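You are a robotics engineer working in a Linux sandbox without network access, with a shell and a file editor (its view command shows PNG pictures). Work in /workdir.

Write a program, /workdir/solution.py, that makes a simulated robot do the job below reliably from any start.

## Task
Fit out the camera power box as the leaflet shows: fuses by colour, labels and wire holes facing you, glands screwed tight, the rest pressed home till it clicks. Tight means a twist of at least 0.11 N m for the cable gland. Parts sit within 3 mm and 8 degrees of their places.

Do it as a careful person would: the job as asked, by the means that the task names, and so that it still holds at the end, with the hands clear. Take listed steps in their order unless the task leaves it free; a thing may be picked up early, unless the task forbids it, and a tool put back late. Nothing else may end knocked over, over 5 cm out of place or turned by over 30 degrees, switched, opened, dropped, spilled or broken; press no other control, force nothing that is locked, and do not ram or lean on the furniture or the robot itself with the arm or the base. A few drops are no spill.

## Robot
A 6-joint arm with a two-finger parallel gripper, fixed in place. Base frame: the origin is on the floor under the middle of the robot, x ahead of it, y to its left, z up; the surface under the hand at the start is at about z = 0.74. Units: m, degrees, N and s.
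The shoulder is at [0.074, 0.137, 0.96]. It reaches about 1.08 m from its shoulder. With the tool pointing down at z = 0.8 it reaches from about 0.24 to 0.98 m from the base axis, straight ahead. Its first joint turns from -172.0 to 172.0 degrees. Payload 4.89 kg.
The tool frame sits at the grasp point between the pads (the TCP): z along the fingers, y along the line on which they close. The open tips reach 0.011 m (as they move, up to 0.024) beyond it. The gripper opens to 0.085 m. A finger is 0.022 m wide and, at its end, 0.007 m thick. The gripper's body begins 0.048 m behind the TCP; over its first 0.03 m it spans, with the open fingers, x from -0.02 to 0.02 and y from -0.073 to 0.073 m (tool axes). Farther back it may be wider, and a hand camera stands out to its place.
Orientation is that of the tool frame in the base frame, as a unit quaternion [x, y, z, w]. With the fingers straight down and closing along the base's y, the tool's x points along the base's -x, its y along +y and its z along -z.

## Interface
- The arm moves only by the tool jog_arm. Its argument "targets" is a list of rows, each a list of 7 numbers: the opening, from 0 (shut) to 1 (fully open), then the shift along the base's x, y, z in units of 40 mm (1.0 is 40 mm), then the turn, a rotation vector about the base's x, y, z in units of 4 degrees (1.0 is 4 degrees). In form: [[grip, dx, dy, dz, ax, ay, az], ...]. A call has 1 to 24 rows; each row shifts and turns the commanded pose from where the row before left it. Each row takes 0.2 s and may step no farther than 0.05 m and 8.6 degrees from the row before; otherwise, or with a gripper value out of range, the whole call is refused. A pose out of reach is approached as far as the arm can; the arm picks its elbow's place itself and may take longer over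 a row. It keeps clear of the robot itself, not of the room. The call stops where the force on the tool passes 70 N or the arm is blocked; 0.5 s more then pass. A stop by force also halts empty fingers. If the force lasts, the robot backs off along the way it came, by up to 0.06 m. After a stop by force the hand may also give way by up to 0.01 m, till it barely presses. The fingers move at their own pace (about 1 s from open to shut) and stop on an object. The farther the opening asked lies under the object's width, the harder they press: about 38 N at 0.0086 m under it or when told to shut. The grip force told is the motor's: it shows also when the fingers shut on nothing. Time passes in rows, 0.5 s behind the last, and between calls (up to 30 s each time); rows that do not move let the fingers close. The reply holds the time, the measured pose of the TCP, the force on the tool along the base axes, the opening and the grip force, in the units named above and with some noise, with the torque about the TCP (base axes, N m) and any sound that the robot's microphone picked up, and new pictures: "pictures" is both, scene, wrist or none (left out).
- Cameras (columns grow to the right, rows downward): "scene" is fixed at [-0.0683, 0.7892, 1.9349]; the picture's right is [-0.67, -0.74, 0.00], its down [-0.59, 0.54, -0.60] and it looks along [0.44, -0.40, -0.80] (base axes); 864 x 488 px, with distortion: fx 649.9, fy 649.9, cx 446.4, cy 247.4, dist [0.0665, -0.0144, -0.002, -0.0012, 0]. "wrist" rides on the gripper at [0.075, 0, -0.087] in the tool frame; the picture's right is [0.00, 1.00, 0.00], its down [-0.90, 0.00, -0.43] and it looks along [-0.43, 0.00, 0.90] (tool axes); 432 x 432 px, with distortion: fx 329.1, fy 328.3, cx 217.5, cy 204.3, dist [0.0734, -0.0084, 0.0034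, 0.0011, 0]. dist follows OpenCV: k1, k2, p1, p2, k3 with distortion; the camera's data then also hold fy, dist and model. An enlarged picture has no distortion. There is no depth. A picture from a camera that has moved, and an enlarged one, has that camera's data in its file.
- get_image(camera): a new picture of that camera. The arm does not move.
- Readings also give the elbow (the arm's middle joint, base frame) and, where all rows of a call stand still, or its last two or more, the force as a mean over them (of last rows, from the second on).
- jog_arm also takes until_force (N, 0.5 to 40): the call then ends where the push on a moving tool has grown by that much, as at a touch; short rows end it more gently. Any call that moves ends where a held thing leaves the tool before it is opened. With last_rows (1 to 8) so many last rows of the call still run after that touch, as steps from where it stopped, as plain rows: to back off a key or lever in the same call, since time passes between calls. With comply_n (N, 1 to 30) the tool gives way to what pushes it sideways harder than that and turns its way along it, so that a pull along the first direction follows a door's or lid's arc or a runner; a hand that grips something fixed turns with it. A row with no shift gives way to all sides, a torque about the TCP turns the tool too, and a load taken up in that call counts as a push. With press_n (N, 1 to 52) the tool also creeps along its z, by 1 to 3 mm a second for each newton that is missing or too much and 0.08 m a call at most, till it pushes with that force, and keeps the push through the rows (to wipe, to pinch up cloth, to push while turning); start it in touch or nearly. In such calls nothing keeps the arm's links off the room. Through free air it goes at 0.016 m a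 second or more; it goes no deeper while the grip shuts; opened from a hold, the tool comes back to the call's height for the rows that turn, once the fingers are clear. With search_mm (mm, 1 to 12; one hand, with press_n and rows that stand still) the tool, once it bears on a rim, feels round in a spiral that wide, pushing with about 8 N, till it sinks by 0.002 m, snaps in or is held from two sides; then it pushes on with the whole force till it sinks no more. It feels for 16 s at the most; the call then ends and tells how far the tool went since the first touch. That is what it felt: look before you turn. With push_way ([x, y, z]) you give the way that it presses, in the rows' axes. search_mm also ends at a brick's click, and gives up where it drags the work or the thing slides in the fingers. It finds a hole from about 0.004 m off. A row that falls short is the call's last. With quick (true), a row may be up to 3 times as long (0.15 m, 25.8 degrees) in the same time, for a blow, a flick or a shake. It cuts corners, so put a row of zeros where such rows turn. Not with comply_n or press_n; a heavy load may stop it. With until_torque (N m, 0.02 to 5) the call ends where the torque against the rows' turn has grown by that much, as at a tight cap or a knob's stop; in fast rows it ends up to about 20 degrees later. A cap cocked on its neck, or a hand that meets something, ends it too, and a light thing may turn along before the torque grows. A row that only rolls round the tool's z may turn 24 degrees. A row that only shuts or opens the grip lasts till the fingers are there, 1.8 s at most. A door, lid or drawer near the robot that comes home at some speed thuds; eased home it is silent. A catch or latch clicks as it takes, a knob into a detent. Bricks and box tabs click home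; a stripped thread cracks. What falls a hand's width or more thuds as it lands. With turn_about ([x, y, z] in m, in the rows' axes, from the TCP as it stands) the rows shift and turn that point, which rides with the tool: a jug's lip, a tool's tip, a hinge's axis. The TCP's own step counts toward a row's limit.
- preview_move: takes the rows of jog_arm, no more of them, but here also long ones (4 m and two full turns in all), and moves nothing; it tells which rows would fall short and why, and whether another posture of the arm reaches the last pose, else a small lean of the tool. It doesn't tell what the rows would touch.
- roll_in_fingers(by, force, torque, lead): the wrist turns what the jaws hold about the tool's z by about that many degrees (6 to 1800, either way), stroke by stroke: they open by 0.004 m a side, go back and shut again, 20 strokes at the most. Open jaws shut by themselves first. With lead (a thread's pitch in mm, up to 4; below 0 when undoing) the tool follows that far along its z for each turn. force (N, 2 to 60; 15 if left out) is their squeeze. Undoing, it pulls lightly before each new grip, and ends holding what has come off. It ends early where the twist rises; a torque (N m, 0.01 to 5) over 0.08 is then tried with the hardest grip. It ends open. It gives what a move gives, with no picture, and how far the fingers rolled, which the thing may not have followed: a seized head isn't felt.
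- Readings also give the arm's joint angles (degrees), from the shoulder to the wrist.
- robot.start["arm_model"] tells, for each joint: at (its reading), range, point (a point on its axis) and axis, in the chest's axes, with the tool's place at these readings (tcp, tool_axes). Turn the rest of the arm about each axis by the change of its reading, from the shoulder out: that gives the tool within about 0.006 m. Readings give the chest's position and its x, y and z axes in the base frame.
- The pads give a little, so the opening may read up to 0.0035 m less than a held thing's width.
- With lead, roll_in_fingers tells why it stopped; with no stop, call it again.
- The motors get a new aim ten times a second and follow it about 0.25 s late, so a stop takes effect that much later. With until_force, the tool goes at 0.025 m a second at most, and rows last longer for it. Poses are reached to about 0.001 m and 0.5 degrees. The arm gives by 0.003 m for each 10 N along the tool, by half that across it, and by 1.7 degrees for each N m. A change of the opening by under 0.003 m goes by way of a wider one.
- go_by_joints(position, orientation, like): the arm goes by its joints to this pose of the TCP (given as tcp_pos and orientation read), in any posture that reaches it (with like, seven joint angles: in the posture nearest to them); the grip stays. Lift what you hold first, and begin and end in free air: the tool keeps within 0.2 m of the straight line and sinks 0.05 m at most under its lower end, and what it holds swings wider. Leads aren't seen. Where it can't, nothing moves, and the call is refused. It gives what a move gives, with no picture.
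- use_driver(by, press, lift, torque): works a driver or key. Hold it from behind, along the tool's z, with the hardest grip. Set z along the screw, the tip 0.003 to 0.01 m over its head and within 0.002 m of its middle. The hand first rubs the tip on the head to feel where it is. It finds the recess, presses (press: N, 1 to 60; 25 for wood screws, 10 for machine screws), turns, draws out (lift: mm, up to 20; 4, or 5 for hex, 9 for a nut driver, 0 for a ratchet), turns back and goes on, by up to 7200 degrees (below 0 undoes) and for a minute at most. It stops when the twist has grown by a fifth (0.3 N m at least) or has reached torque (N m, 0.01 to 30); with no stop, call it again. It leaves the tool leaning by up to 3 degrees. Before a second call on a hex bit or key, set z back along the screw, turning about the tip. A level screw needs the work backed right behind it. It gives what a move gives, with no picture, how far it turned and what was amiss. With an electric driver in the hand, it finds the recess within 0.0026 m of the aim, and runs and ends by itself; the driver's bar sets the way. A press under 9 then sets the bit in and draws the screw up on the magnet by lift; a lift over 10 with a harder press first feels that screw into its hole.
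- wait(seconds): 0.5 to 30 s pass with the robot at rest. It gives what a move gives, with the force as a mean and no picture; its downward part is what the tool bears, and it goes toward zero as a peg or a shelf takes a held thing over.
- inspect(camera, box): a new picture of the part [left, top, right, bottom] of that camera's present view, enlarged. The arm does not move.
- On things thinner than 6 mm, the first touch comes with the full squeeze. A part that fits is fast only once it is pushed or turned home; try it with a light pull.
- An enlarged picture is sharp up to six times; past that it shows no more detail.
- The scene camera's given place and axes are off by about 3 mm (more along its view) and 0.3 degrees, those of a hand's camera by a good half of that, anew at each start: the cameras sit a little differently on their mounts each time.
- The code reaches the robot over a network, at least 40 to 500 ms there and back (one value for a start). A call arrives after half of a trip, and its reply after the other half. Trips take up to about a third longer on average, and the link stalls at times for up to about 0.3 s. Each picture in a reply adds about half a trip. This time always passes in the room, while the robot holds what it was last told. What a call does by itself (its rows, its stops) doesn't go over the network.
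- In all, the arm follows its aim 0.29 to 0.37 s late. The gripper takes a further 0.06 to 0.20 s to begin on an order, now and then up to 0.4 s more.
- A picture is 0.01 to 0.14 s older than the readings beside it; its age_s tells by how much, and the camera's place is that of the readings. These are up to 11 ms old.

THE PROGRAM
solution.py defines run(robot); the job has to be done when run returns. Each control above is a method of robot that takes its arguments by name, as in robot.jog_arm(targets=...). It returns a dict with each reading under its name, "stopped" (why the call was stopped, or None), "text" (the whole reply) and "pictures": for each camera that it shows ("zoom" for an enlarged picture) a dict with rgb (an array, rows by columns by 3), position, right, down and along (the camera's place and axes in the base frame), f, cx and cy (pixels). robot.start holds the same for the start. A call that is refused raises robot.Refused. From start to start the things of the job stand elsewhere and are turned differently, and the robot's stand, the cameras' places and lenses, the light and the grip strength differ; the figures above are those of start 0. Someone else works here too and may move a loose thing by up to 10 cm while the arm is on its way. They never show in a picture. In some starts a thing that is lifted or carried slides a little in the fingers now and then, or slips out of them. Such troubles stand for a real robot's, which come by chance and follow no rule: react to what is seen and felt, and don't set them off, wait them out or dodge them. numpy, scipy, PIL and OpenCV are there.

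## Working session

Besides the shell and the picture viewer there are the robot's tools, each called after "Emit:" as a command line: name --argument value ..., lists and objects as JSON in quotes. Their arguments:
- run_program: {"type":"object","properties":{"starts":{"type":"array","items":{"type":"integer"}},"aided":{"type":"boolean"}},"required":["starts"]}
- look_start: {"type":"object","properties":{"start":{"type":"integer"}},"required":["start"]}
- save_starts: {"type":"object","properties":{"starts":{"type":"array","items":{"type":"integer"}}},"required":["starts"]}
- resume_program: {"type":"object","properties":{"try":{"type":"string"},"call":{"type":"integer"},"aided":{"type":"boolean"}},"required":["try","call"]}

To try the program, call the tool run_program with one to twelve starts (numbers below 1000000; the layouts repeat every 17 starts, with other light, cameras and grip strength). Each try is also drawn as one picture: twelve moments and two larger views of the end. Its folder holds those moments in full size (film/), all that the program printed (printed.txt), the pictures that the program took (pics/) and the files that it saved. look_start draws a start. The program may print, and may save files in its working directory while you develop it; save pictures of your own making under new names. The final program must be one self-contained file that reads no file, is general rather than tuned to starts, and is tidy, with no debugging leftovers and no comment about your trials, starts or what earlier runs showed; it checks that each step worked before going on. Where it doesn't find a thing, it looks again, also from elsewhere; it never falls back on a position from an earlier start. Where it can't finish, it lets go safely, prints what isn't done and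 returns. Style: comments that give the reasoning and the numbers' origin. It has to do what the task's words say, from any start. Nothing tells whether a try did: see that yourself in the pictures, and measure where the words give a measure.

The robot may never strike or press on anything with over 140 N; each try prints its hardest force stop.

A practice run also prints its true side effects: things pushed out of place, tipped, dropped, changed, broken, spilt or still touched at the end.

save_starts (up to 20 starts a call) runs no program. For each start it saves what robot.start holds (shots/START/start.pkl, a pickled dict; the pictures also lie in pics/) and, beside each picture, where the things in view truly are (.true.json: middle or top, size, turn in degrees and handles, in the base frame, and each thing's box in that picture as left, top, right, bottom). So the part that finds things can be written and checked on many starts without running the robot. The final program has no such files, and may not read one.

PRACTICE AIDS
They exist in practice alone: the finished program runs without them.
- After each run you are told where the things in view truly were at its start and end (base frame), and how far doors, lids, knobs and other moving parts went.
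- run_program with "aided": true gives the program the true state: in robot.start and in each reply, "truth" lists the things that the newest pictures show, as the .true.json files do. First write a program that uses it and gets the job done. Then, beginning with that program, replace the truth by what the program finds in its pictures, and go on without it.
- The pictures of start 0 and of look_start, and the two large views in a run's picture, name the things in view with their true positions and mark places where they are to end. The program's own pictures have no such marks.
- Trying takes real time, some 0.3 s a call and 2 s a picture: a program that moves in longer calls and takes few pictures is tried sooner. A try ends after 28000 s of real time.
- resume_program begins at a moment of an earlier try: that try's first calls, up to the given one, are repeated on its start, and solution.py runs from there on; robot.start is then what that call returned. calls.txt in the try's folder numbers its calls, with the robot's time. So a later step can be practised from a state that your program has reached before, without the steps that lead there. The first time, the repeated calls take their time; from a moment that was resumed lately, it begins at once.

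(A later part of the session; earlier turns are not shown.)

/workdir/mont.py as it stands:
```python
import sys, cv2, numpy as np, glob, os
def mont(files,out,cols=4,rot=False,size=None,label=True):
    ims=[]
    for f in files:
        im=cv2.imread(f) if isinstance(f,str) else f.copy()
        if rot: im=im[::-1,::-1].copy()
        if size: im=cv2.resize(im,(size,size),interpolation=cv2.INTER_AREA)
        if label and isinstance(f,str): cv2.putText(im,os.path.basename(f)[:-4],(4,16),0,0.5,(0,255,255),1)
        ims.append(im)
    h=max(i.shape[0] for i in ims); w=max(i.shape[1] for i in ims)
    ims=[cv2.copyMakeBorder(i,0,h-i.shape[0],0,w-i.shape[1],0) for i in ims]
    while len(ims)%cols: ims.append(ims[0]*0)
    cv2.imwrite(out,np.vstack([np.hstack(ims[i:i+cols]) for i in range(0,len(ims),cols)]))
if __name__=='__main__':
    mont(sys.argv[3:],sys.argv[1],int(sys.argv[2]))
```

View /workdir/v/a.png

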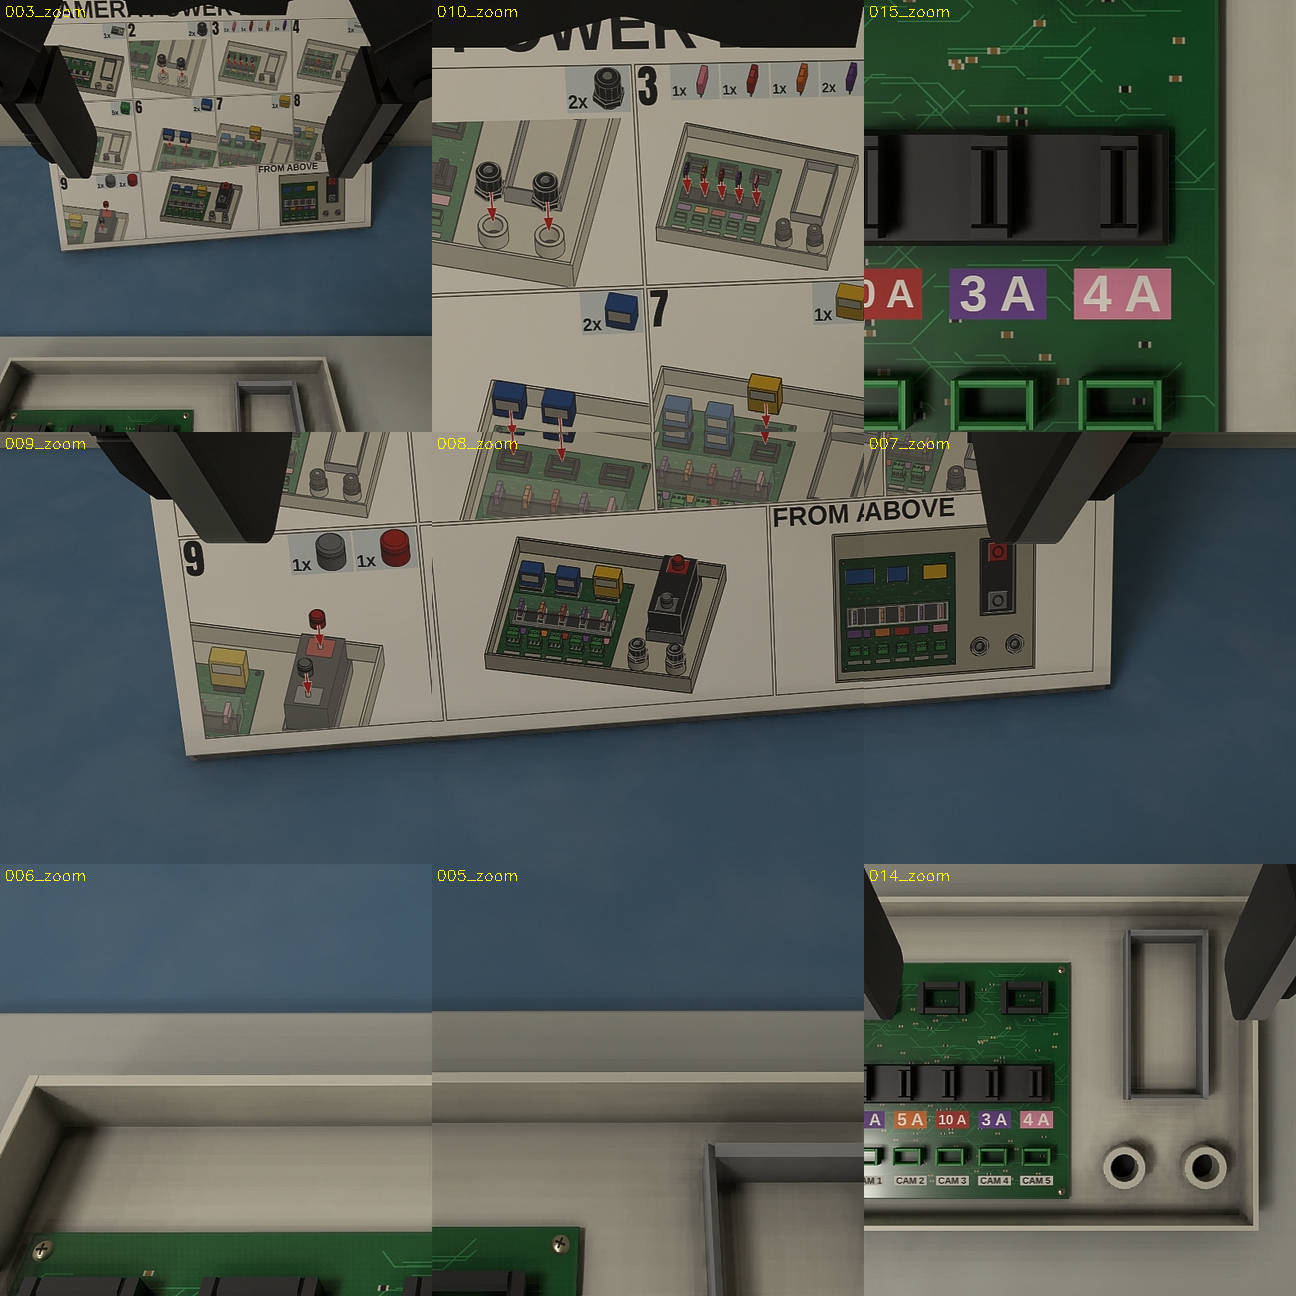

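```bash
cd /workdir; mkdir -p dev; cat > dev/x.py <<'EOF'
import numpy as np, cv2, pickle, os, time
from scipy.spatial.transform import Rotation as Rot
DOWN=Rot.from_quat([0,1,0,0]).as_matrix()
CP=np.array([0.075,0,-0.087]); CA=np.array([-0.4297,0,0.903])
def rz(a): return Rot.from_euler('z',a,degrees=True).as_matrix()
def ry(a): return Rot.from_euler('y',a,degrees=True).as_matrix()
def rx(a): return Rot.from_euler('x',a,degrees=True).as_matrix()
def proj(c,P):
    P=np.asarray(P,float)-c['position']; x=P@c['right']/(P@c['along']); y=P@c['down']/(P@c['along'])
    if 'dist' in c:
        k1,k2,p1,p2,k3=c['dist']; r=x*x+y*y; s=1+k1*r+k2*r*r
        x,y=x*s+2*p1*x*y+p2*(r+2*x*x),y*s+p1*(r+2*y*y)+2*p2*x*y
    return np.stack([c['f']*x+c['cx'],c.get('fy',c['f'])*y+c['cy']],-1)
class X:
    def __init__(s,robot):
        s.r=robot; s.p=np.array(robot.start['tcp_pos']); s.R=Rot.from_quat(robot.start['orientation']).as_matrix(); s.g=1.0; s.out={}; s.last=robot.start
        s.lens=dict(f=329.1,fy=328.3,cx=217.5,cy=204.3,dist=[0.0734,-0.0084,0.0034,0.0011,0])
        if 'wrist' in robot.start.get('pictures',{}): s.lens={k:robot.start['pictures']['wrist'][k] for k in s.lens}
    def show(s,r,tag=''):
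        s.last=r
        extra=[l for l in r['text'].split('\n') if not l.startswith(('time_s','tcp_pos','orientation','force:','torque:','width','grip_force','joint angles','elbow','chest','joints allow','truth'))]
        print(tag,'t',r['time_s'],'p',r['tcp_pos'],'e',np.round((np.array(r['tcp_pos'])-s.p)*1000,1),np.round(np.degrees((Rot.from_quat(r['orientation'])*Rot.from_matrix(s.R).inv()).as_rotvec()),2),'F',r['force'],'T',r['torque'],'w',r['width'],r['grip_force'],r['stopped'],extra)
        return r
    def go(s,p=None,R=None,g=None,step=0.04,hold=0,tag='',**k):
        p=s.p if p is None else np.array(p,float); g=s.g if g is None else g; R=s.R if R is None else R
        d=p-s.p; w=np.degrees(Rot.from_matrix(R@s.R.T).as_rotvec())
        n=int(max(1,np.ceil(np.linalg.norm(d)/step),np.ceil(np.linalg.norm(w)/8)))
        rows=[[g,*(d/n/0.04),*(w/n/4)]]*n+[[g,0,0,0,0,0,0]]*hold
        for i in range(0,len(rows),24):
            r=s.r.jog_arm(targets=rows[i:i+24],**k)
            if r['stopped']: break
        s.p,s.R,s.g=p,R,g
        s.show(r,tag)
        if r['stopped'] or 'press_n' in k:
            s.p=np.array(r['tcp_pos']); s.R=Rot.from_quat(r['orientation']).as_matrix()
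        return r
    def view(s,P,dist,yaw=0,tilt=0):
        "camera looks at P; tilt 0 = straight down, 25.4 = tool vertical"
        R=rz(yaw)@ry(25.45-tilt)@DOWN
        s.go(np.array(P)-R@CA*dist-R@CP,R,hold=2)
    def cam(s):
        R=Rot.from_quat(s.last['orientation']).as_matrix(); p=np.array(s.last['tcp_pos'])
        return dict(s.lens,position=p+R@CP,along=R@CA,right=R[:,1],down=np.cross(R@CA,R[:,1]))
    def pic(s,n,box=None):
        r=s.r.get_image(camera='wrist') if box is None else s.r.inspect(camera='wrist',box=box)
        p=list(r['pictures'].values())[0]; p['truth']=r.get('truth'); p['reading']={k:v for k,v in s.last.items() if k not in('pictures','truth')}
        s.out[n]=p; cv2.imwrite(n+'.png',p['rgb'][:,:,::-1]); return p
    def zoom(s,n,P,size):
        c=s.cam(); u=proj(c,P); h=max(36,size/2*329/((np.array(P)-c['position'])@c['along'])); h=min(h,216)
        u=np.clip(u,h,432-h)
        return s.pic(n,[int(round(v)) for v in (u[0]-h,u[1]-h,u[0]+h,u[1]+h)])
    def save(s): pickle.dump(s.out,open('out.pkl','wb'))
EOF
cat > solution.py <<'EOF'
import sys; sys.path.insert(0,'/workdir/dev')
from x import *
def run(robot):
    x=X(robot); t0=time.time()
    print(robot.start.get('truth'))
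    x.go([0.60,0.14,1.03],ry(-42)@DOWN)
    x.pic('leaf')
    k=0
    for yy in (290,215,140):
        for xx in (290,215,140,65):
            x.pic('leaf%02d'%k,[xx-5,yy-25,xx+85,yy+65]); k+=1
    print(time.time()-t0)
    T=dict(fuse=([0.459,0.388,0.751],.04),tb=([0.473,0.348,0.759],.04),tblie=([0.776,0.525,0.748],.04),relay=([0.504,0.643,0.756],.06),surge=([0.655,0.619,0.761],.07),cover=([0.7,0.44,0.762],.16),cap=([0.584,-0.027,0.755],.04),gland=([0.59,-0.09,0.76],.06),bat=([0.463,-0.197,0.778],.14))
    for n,(P,sz) in T.items():
        x.view(P,0.24,0,0); x.zoom(n+'_0',P,sz)
        x.view(P,0.30,0,45); x.zoom(n+'_1',P,sz)
        x.view(P,0.30,-90,45); x.zoom(n+'_2',P,sz)
        x.view(P,0.30,0,25)
        x.view(P,0.30,90,45); x.zoom(n+'_3',P,sz)
        x.view(P,0.30,0,25)
        print(time.time()-t0)
    x.save()
EOF
```

```text
(no output)
```

Emit:
run_program --starts '[0]' --aided true

```text
start 0: the program ran to its end; ended at 196 s after 104 calls; force stops 0; side effects: none; picture: runs/003_start0/film.png
truly, at the start (base frame, m): standby battery middle [0.463, -0.197, 0.778], turned 5.0 degrees; purple blade fuse middle [0.445, 0.32, 0.751], turned 6.0 degrees; green terminal block middle [0.776, 0.525, 0.748], turned -2.0 degrees; orange blade fuse middle [0.605, 0.478, 0.751], turned -126.0 degrees; green terminal block middle [0.414, 0.38, 0.751], turned 165.0 degrees; red blade fuse middle [0.459, 0.388, 0.751], turned -30.0 degrees; green terminal block middle [0.478, 0.499, 0.759], turned -100.0 degrees; purple blade fuse middle [0.588, 0.437, 0.751], turned -76.0 degrees; green terminal block middle [0.473, 0.348, 0.759], turned -12.0 degrees; pink blade fuse middle [0.475, 0.455, 0.751], turned -151.0 degrees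; green terminal block middle [0.409, 0.503, 0.751], turned -86.0 degrees; plug-in relay middle [0.606, 0.385, 0.764], turned -6.0 degrees; plug-in relay middle [0.504, 0.643, 0.756], turned -31.0 degrees; surge guard middle [0.655, 0.619, 0.761], turned -74.0 degrees; fuse cover middle [0.7, 0.44, 0.762], turned -90.0 degrees; red terminal cap middle [0.584, -0.027, 0.755], turned 35.0 degrees
truly, at the end (base frame, m): standby battery middle [0.463, -0.197, 0.778], turned 5.0 degrees; purple blade fuse middle [0.445, 0.32, 0.751], turned 6.0 degrees; green terminal block middle [0.776, 0.525, 0.748], turned -2.0 degrees; orange blade fuse middle [0.605, 0.478, 0.751], turned -126.0 degrees; green terminal block middle [0.414, 0.38, 0.751], turned 165.0 degrees; red blade fuse middle [0.459, 0.388, 0.751], turned -30.0 degrees; green terminal block middle [0.478, 0.499, 0.759], turned -100.0 degrees; purple blade fuse middle [0.588, 0.437, 0.751], turned -76.0 degrees; green terminal block middle [0.473, 0.348, 0.759], turned -12.0 degrees; pink blade fuse middle [0.475, 0.455, 0.751], turned -151.0 degrees; green terminal block middle [0.409, 0.503, 0.751], turned -86.0 degrees; plug-in relay middle [0.606, 0.385, 0.764], turned -6.0 degrees; plug-in relay middle [0.504, 0.643, 0.756], turned -31.0 degrees; surge guard middle [0.655, 0.619, 0.761], turned -74.0 degrees; fuse cover middle [0.7, 0.44, 0.762], turned -90.0 degrees; red terminal cap middle [0.584, -0.027, 0.755], turned 35.0 degrees
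1, -0.0853, 0.9496] e [-99.4 -58.3  10.3] [ 6.85 -4.82 15.62] F [0.6, -0.5, -0.3] T [-0.01, 0.03, -0.04] w 0.0852 0.1 None ['mean force: [-0.06, 0.06, -0.15]']
134.74610567092896
 t 157.5 p [0.5229, -0.1471, 0.9002] e [-97.4 -57.1  11. ] [12.55 -4.57 11.2 ] F [0.4, 0.2, 0.2] T [-0.01, 0.02, 0.03] w 0.0852 0.1 None ['mean force: [0.26, -0.21, 0.1]']
 t 160.3 p [0.3788, -0.1473, 0.9277] e [-98.9 -57.3  12.4] [ 1.02 -4.36 17.11] F [0.0, 0.5, -0.4] T [0.0, -0.01, -0.02] w 0.0852 0.1 None ['mean force: [-0.25, 0.21, 0.05]']
 t 164.3 p [0.4915, -0.036, 0.9252] e [-98.5 -58.3   9.9] [-4.61 -0.96 16.93] F [-0.3, 0.0, 0.5] T [-0.02, 0.0, 0.01] w 0.0852 0.0 None ['mean force: [0.07, 0.04, -0.46]']
 t 168.4 p [0.4396, -0.1484, 0.954] e [-97.9 -58.4   9.7] [ 6.74 -4.59 15.51] F [-0.1, 1.3, -0.8] T [-0.01, 0.0, 0.01] w 0.0852 0.1 None ['mean force: [-0.23, 0.07, 0.04]']
 t 172.1 p [0.4923, -0.2606, 0.9248] e [-97.7 -58.3   9.5] [ 4.77  1.15 16.8 ] F [0.6, -0.5, -0.2] T [0.02, -0.02, 0.02] w 0.0852 0.1 None ['mean force: [-0.03, -0.21, 0.03]']
 t 176.1 p [0.4381, -0.148, 0.9531] e [-99.4 -58.    8.8] [ 6.61 -4.93 15.38] F [0.1, 0.5, 0.2] T [0.03, -0.02, 0.0] w 0.0852 0.0 None ['mean force: [0.3, 0.3, -0.07]']
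150.97098803520203
 t 178.2 p [0.3941, -0.2541, 0.9161] e [-99.2 -57.1   8.9] [12.89 -4.68 11.12] F [0.0, 0.2, 0.3] T [0.01, 0.02, 0.01] w 0.0852 0.0 None ['mean force: [-0.35, -0.37, -0.08]']
 t 181.1 p [0.2509, -0.2548, 0.9413] e [-99.8 -57.8   8. ] [ 0.83 -4.69 16.84] F [-0.4, 0.1, -0.3] T [0.0, 0.0, 0.0] w 0.0852 0.0 None ['mean force: [-0.82, 0.22, 0.11]']
 t 185.1 p [0.364, -0.1417, 0.9423] e [-99. -57.   9.] [-4.93 -1.31 16.82] F [0.1, -0.2, 0.0] T [-0.02, -0.01, 0.0] w 0.0852 0.0 None ['mean force: [0.29, 0.06, 0.13]']
 t 189.1 p [0.3121, -0.2535, 0.9727] e [-98.4 -56.5  10.4] [ 6.85 -4.7  15.74] F [0.3, -0.3, 0.1] T [-0.05, -0.02, 0.01] w 0.0852 0.0 None ['mean force: [-0.23, -0.04, 0.04]']
 t 192.5 p [0.345, -0.311, 0.9542] e [-118.    -1.7   20.9] [ -0.46   6.69 -18.19] F [0.6, 0.4, 0.1] T [-0.02, 0.0, -0.01] w 0.0852 0.1 stopped in row 10: the arm was blocked; the commanded pose is now the measured one ['the wrist leant on something, up to 29 N', 'stops so far: 1', 'stopped in row 10: the arm was blocked; the commanded pose is now the measured one']
 t 196.1 p [0.4093, -0.1957, 0.9605] e [-1.2  1.3 -1.8] [ 0.   -0.11  0.11] F [-0.6, 0.0, -0.5] T [0.0, 0.0, -0.01] w 0.0852 0.1 None ['mean force: [0.26, 0.05, 0.14]', 'stops so far: 1']
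166.83715534210205
```

```bash
cd /workdir; sed -n 2,30p runs/003_start0/printed.txt | cut -c1-520; python3 -c "
from mont import *
p='runs/003_start0/'
mont(sorted(glob.glob(p+'leaf??.png')),'v/a.png',4,True)
mont(sum([sorted(glob.glob(p+n+'_?.png')) for n in ('fuse','tb','tblie')],[]),'v/b.png',4,True)"
```

```text
 t 2.0 p [0.6002, 0.1404, 1.0311] e [0.2 0.4 1.1] [ 0.04  0.06 -0.11] F [0.2, -0.6, -0.3] T [0.0, 0.0, 0.01] w 0.0852 0.2 None []
9.834800481796265
 t 9.6 p [0.4874, 0.3851, 0.8805] e [-1.9 -2.9  0.3] [-0.2   0.09  0.16] F [-0.5, -0.3, -0.7] T [0.02, -0.04, -0.02] w 0.0852 0.0 None ['mean force: [-0.56, 0.8, -0.13]']
 t 12.4 p [0.3469, 0.3872, 0.9072] e [ 0.2 -0.8  0.9] [ 0.13  0.1  -0.09] F [-0.5, 0.0, -0.1] T [-0.01, -0.04, 0.01] w 0.0852 0.1 None ['mean force: [-0.48, -0.21, 0.41]']
 t 16.4 p [0.4586, 0.5003, 0.9071] e [-0.4 -0.   0.8] [-0.24 -0.25 -0.04] F [-0.5, 0.7, 0.2] T [-0.02, 0.05, -0.03] w 0.0852 0.1 None ['mean force: [-0.24, 0.13, 0.26]']
 t 20.5 p [0.4054, 0.3895, 0.9362] e [-1.1  1.5  0.9] [ 0.   -0.22  0.23] F [0.1, -0.6, -0.1] T [0.01, -0.03, -0.02] w 0.0852 0.1 None ['mean force: [-0.03, -0.39, -0.01]']
 t 24.2 p [0.4588, 0.2766, 0.9065] e [-0.2  0.9  0.2] [ 0.08  0.09 -0.07] F [-0.1, -0.4, -0.3] T [0.0, 0.0, 0.03] w 0.0852 0.1 None ['mean force: [-0.1, 0.02, -0.12]']
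 t 28.2 p [0.4062, 0.3864, 0.9354] e [-0.3 -1.6  0.1] [-0.34 -0.11 -0.11] F [0.3, 0.6, -0.4] T [0.02, 0.01, 0.0] w 0.0852 0.0 None ['mean force: [0.18, 0.27, -0.1]']
26.526304960250854
 t 30.3 p [0.5024, 0.3488, 0.8879] e [-0.9  0.8 -0.3] [ 0.11 -0.04 -0.03] F [-1.0, 0.1, -1.0] T [-0.01, 0.01, 0.04] w 0.0852 0.0 None ['mean force: [0.2, -0.35, -0.29]']
 t 33.1 p [0.3573, 0.3499, 0.9128] e [-3.4  1.9 -1.5] [-0.13 -0.15  0.09] F [0.5, -0.1, 0.3] T [-0.02, 0.02, 0.0] w 0.0852 0.0 None ['mean force: [-0.45, 0.0, 0.08]']
 t 37.2 p [0.4728, 0.46, 0.9148] e [-0.2 -0.3  0.5] [-0.24 -0.04  0.25] F [-0.8, 0.2, -0.2] T [0.01, 0.01, -0.01] w 0.0852 0.2 None ['mean force: [-0.01, -0.26, 0.09]']
 t 41.2 p [0.4199, 0.3479, 0.9433] e [-0.6 -0.1 -0. ] [0.12 0.01 0.23] F [-0.7, -0.2, 0.2] T [-0.01, 0.04, -0.02] w 0.0852 0.2 None ['mean force: [-0.02, -0.33, -0.03]']
 t 44.9 p [0.4738, 0.2355, 0.9148] e [ 0.8 -0.2  0.5] [ 0.16  0.17 -0.05] F [0.4, 0.2, 0.1] T [0.03, -0.03, -0.01] w 0.0852 0.1 None ['mean force: [-0.12, -0.28, 0.01]']
 t 49.0 p [0.4205, 0.3471, 0.9425] e [-0.  -0.9 -0.8] [-0.23  0.01  0.12] F [1.1, 0.1, 0.2] T [0.0, -0.02, 0.01] w 0.0852 0.1 None ['mean force: [-0.49, 0.33, 0.06]']
44.04194211959839
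 t 51.8 p [0.7308, 0.4887, 0.8925] e [-75.5 -36.3  15.3] [ 0.34 -5.17 -0.08] F [-0.3, 0.1, 0.1] T [-0.03, -0.03, -0.01] w 0.0852 0.0 None ['out of reach, approached as far as the arm can: row 9 (row 9: joint 3 at its end (1 is at the shoulder); short by 0.007 m and 1.0 degrees)']
 t 54.7 p [0.5846, 0.4898, 0.9167] e [-79.1 -35.2  13.4] [-0.13 -5.16  0.09] F [-0.2, 0.5, 0.1] T [0.0, 0.01, 0.01] w 0.0852 0.1 None ['mean force: [-0.2, -0.46, 0.28]']
 t 58.2 p [0.6794, 0.5826, 0.9157] e [-96.6 -54.7  12.4] [-4.81 -1.2  15.06] F [-0.9, -0.9, 0.2] T [-0.02, 0.01, 0.03] w 0.0852 0.2 None ['out of reach, approached as far as the arm can: row 11 (row 11: joint 3 at its end (1 is at the shoulder); short by 0.014 m and 8.0 degrees)']
 t 62.3 p [0.6274, 0.4686, 0.9449] e [-96.1 -56.4  12.6] [ 5.8  -5.04 13.88] F [0.1, 0.2, 0.2] T [0.02, 0.0, -0.01] w 0.0852 0.1 None ['mean force: [-0.02, -0.02, 0.08]']
 t 65.9 p [0.6801, 0.3573, 0.9152] e [-95.9 -55.4  11.9] [ 5.04  0.93 15.17] F [0.4, 0.0, -0.3] T [0.0, -0.02, -0.01] w 0.0852 0.1 None ['mean force: [0.03, -0.1, -0.37]']
 t 70.0 p [0.6276, 0.4691, 0.9426] e [-95.9 -55.9  10.3] [ 6.04 -5.16 14.12] F [0.6, 0.3, -0.6] T [-0.02, -0.05, -0.01] w 0.0852 0.0 None ['mean force: [-0.14, 0.24, 0.03]']
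61.51948595046997
 t 72.4 p [0.4369, 0.5888, 0.8998] e [-97.4 -54.2  14.6] [11.37 -4.84 10.16] F [0.0, 0.5, -0.8] T [0.02, 0.04, 0.01] w 0.0852 0.1 None ['mean force: [-0.63, 0.22, -0.24]']
 t 75.3 p [0.2968, 0.5879, 0.9242] e [-94.9 -55.1  12.9] [ 0.88 -4.88 15.2 ] F [0.4, 0.3, 0.4] T [0.0, 0.02, 0.0] w 0.0852 0.0 None ['mean force: [0.03, -0.75, 0.44]']
 t 79.3 p [0.4078, 0.6988, 0.9236] e [-96.2 -56.5  12.3] [-5.06 -0.76 15.23] F [-0.1, 0.4, -0.4] T [0.0, 0.02, 0.01] w 0.0852 0.0 None ['mean force: [-0.11, 0.0, 0.68]']
 t 83.3 p [0.3552, 0.5883, 0.9527] e [-96.3 -54.7  12.4] [ 6.04 -4.93 14.01] F [0.3, 0.5, -0.1] T [0.05, -0.03, 0.03] w 0.0852 0.1 None ['mean force: [-0.14, -0.33, -0.13]']
 t 87.0 p [0.4088, 0.4756, 0.9231] e [-95.2 -55.1  11.8] [ 4.96  1.17 15.21] F [-0.6, -0.7, -0.7] T [-0.02, -0.01, 0.01] w 0.0852 0.1 None ['mean force: [-0.1, -0.28, 0.2]']
 t 91.0 p [0.3558, 0.5879, 0.952] e [-95.7 -55.1  11.7] [ 6.15 -4.93 14.23] F [-0.3, 0.2, 0.1] T [-0.01, 0.0, 0.01] w 0.0852 0.0 None ['mean force: [0.15, -0.09, 0.15]']
```

View /workdir/v/a.png

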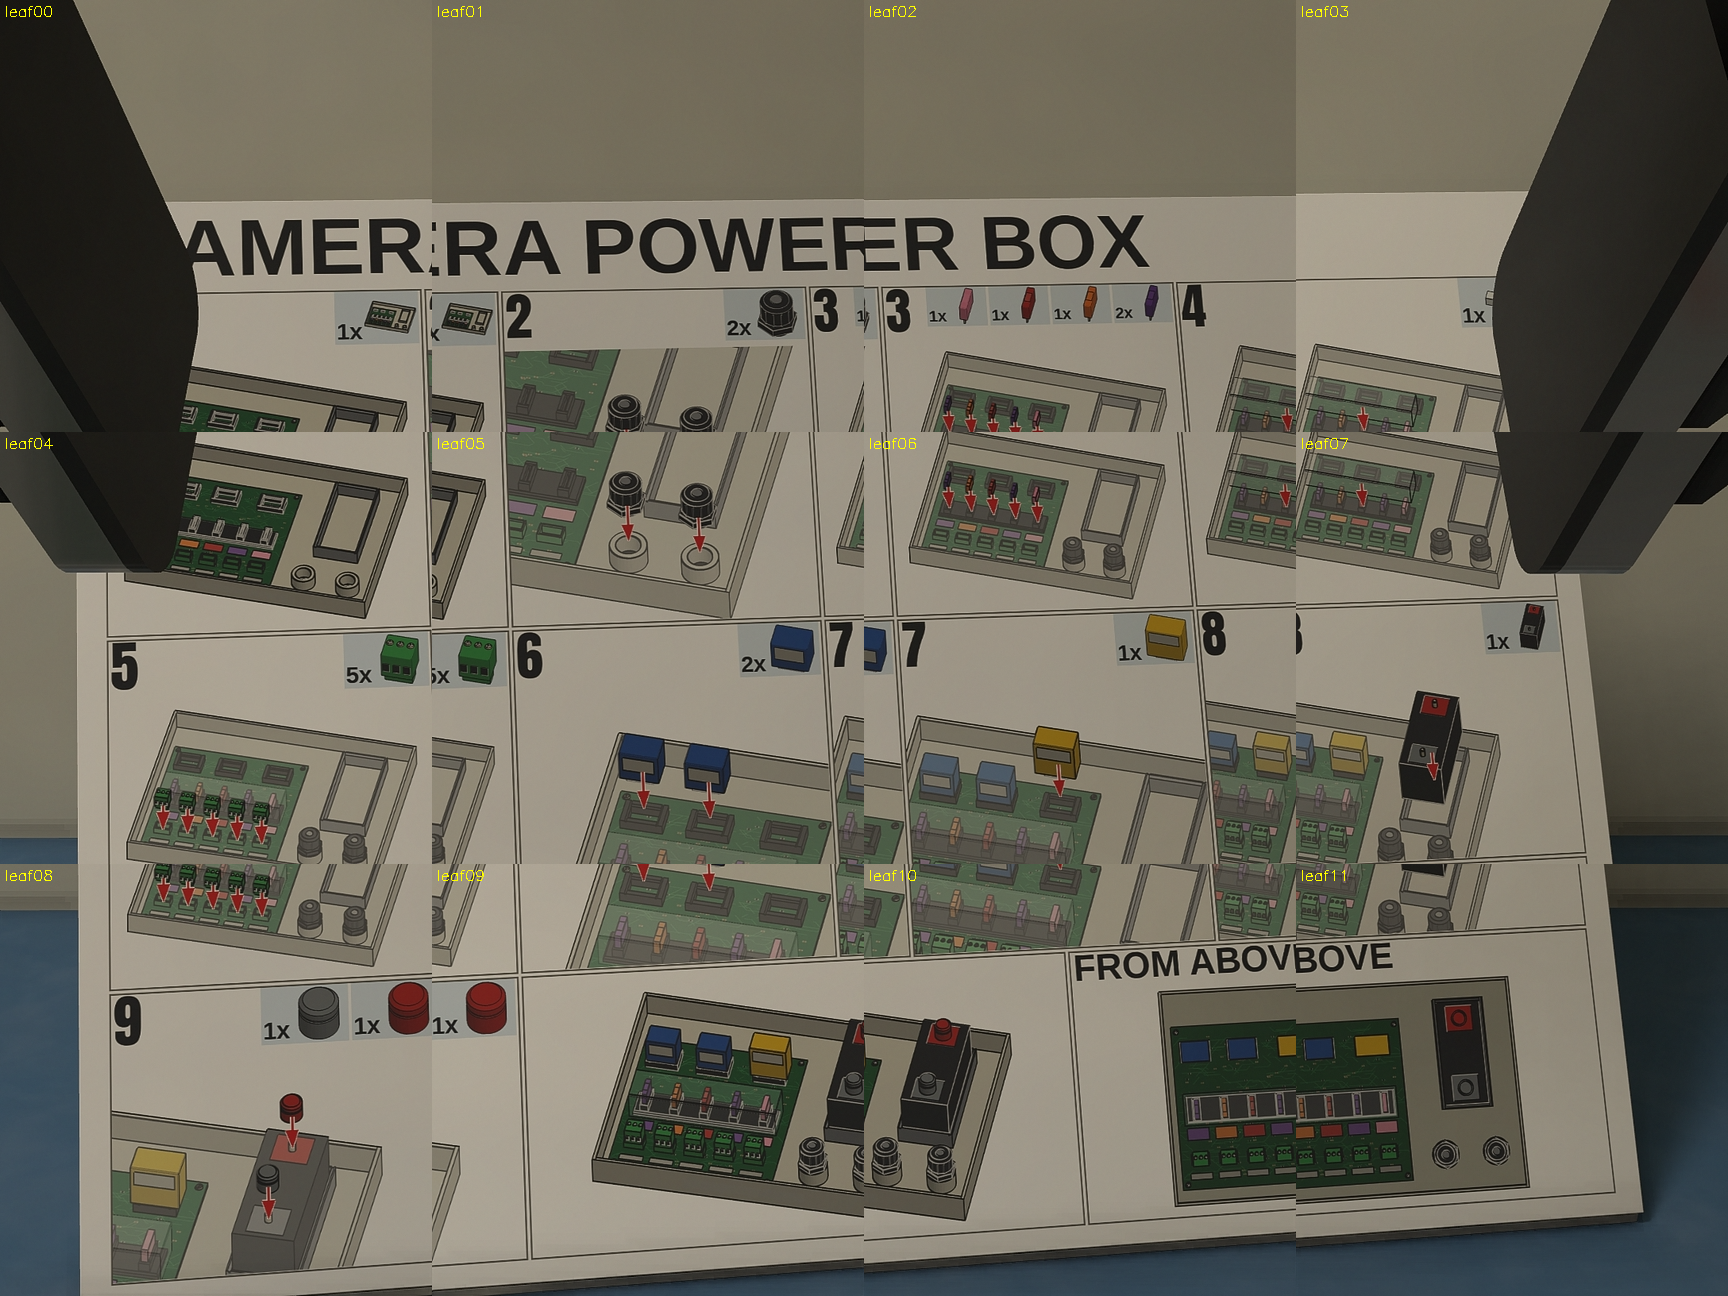

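View /workdir/v/b.png

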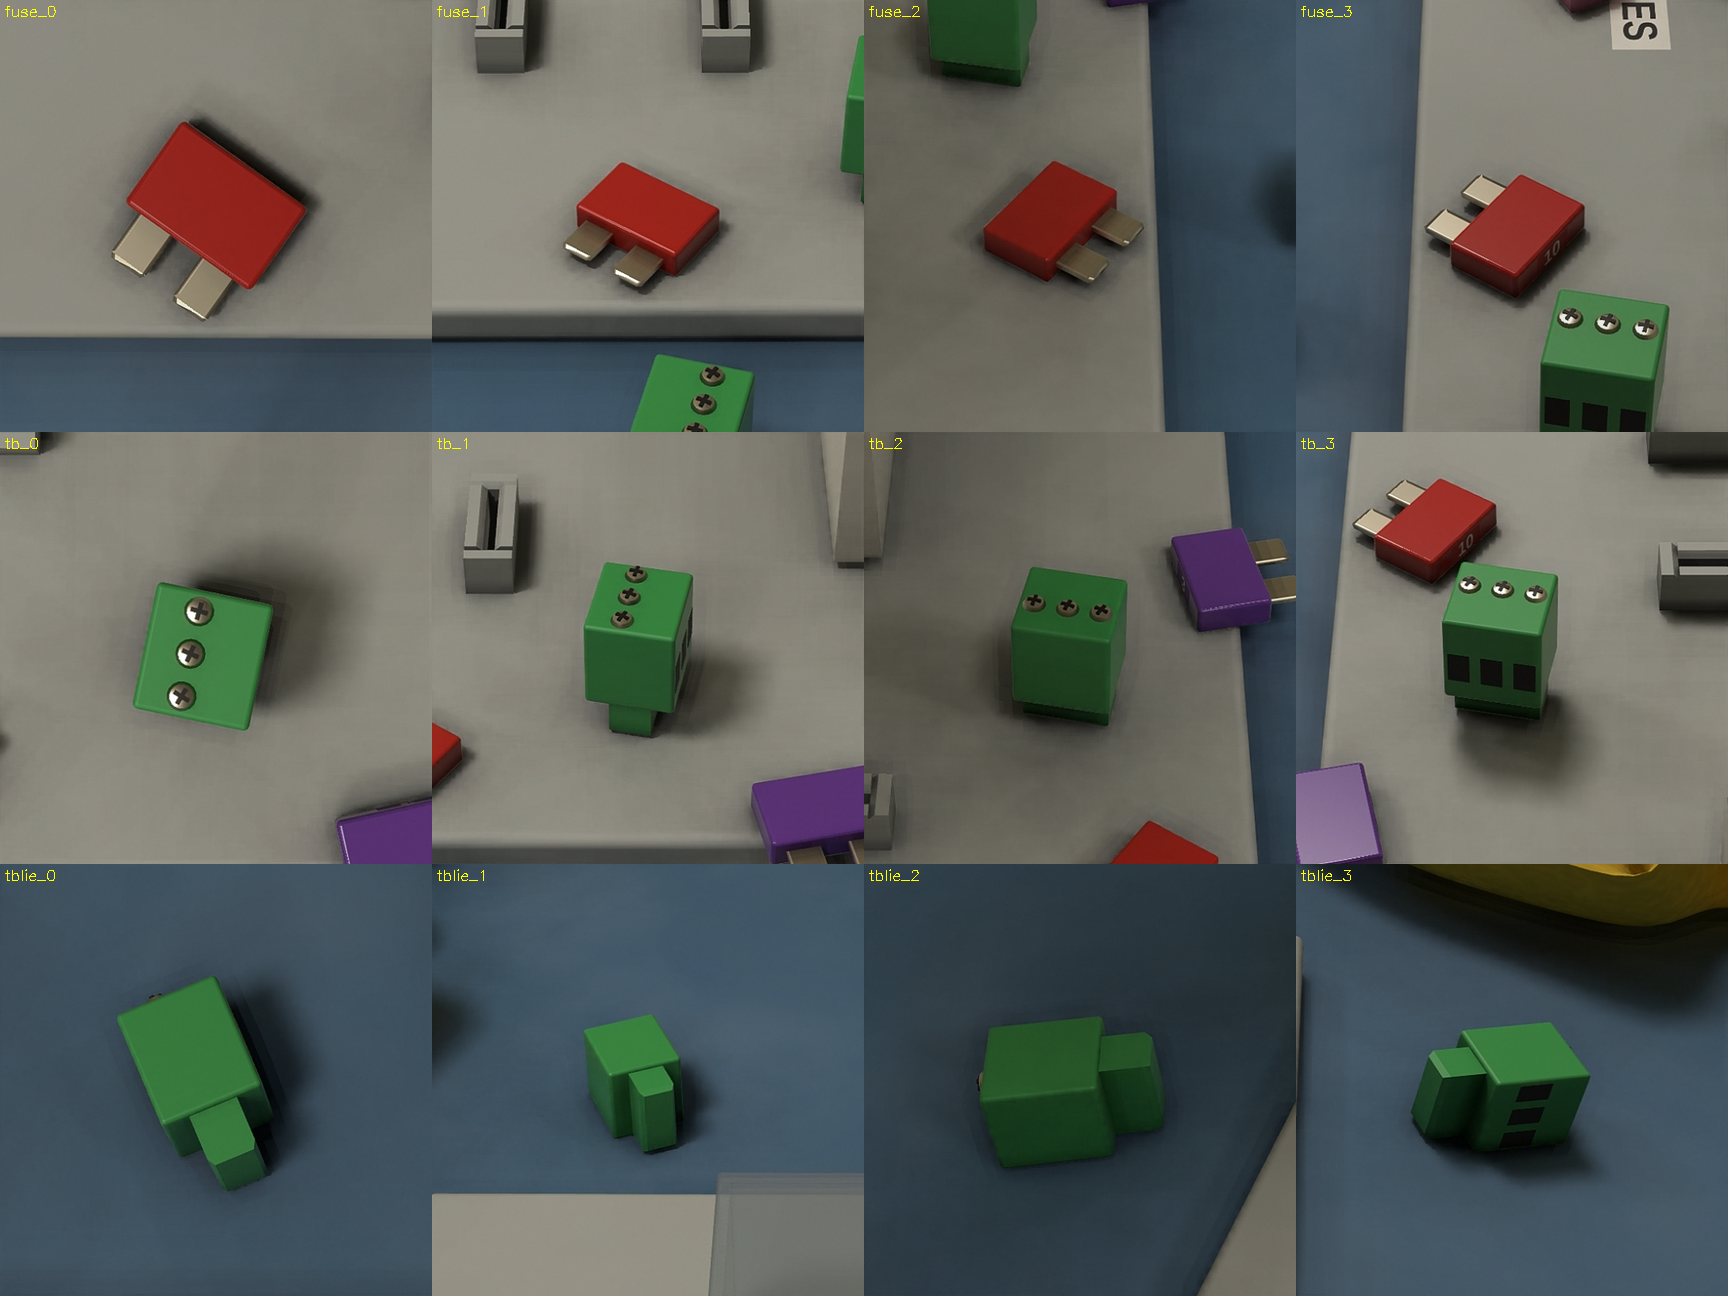

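```bash
cd /workdir; head -1 runs/003_start0/printed.txt | cut -c1-900; python3 -c "
from mont import *
p='runs/003_start0/'
mont(sum([sorted(glob.glob(p+n+'_?.png')) for n in ('relay','surge','cover')],[]),'v/a.png',4,True)
mont(sum([sorted(glob.glob(p+n+'_?.png')) for n in ('cap','gland','bat')],[]),'v/b.png',4,True)"
```

```text
[{'name': 'standby battery', 'centre': [0.463, -0.197, 0.778], 'size': [0.043, 0.097, 0.06], 'yaw': 5.0, 'tilt': 0, 'foot_top_z': [0.748, 0.808]}, {'name': 'purple blade fuse', 'centre': [0.445, 0.32, 0.751], 'size': [0.005, 0.019, 0.019], 'yaw': 6.0, 'tilt': 90, 'foot_top_z': [0.748, 0.753]}, {'name': 'green terminal block', 'centre': [0.776, 0.525, 0.748], 'size': [0.015, 0.014, 0.023], 'yaw': -2.0, 'tilt': 90, 'foot_top_z': [0.74, 0.755]}, {'name': 'orange blade fuse', 'centre': [0.605, 0.478, 0.751], 'size': [0.005, 0.019, 0.019], 'yaw': -126.0, 'tilt': 90, 'foot_top_z': [0.748, 0.753]}, {'name': 'green terminal block', 'centre': [0.414, 0.38, 0.751], 'size': [0.015, 0.014, 0.023], 'yaw': 165.0, 'tilt': 0, 'foot_top_z': [0.74, 0.763]}, {'name': 'red blade fuse', 'centre': [0.459, 0.388, 0.751], 'size': [0.005, 0.019, 0.019], 'yaw': -30.0, 'tilt': 90, 'foot_top_z': [0.748, 0.753]}, {'
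```

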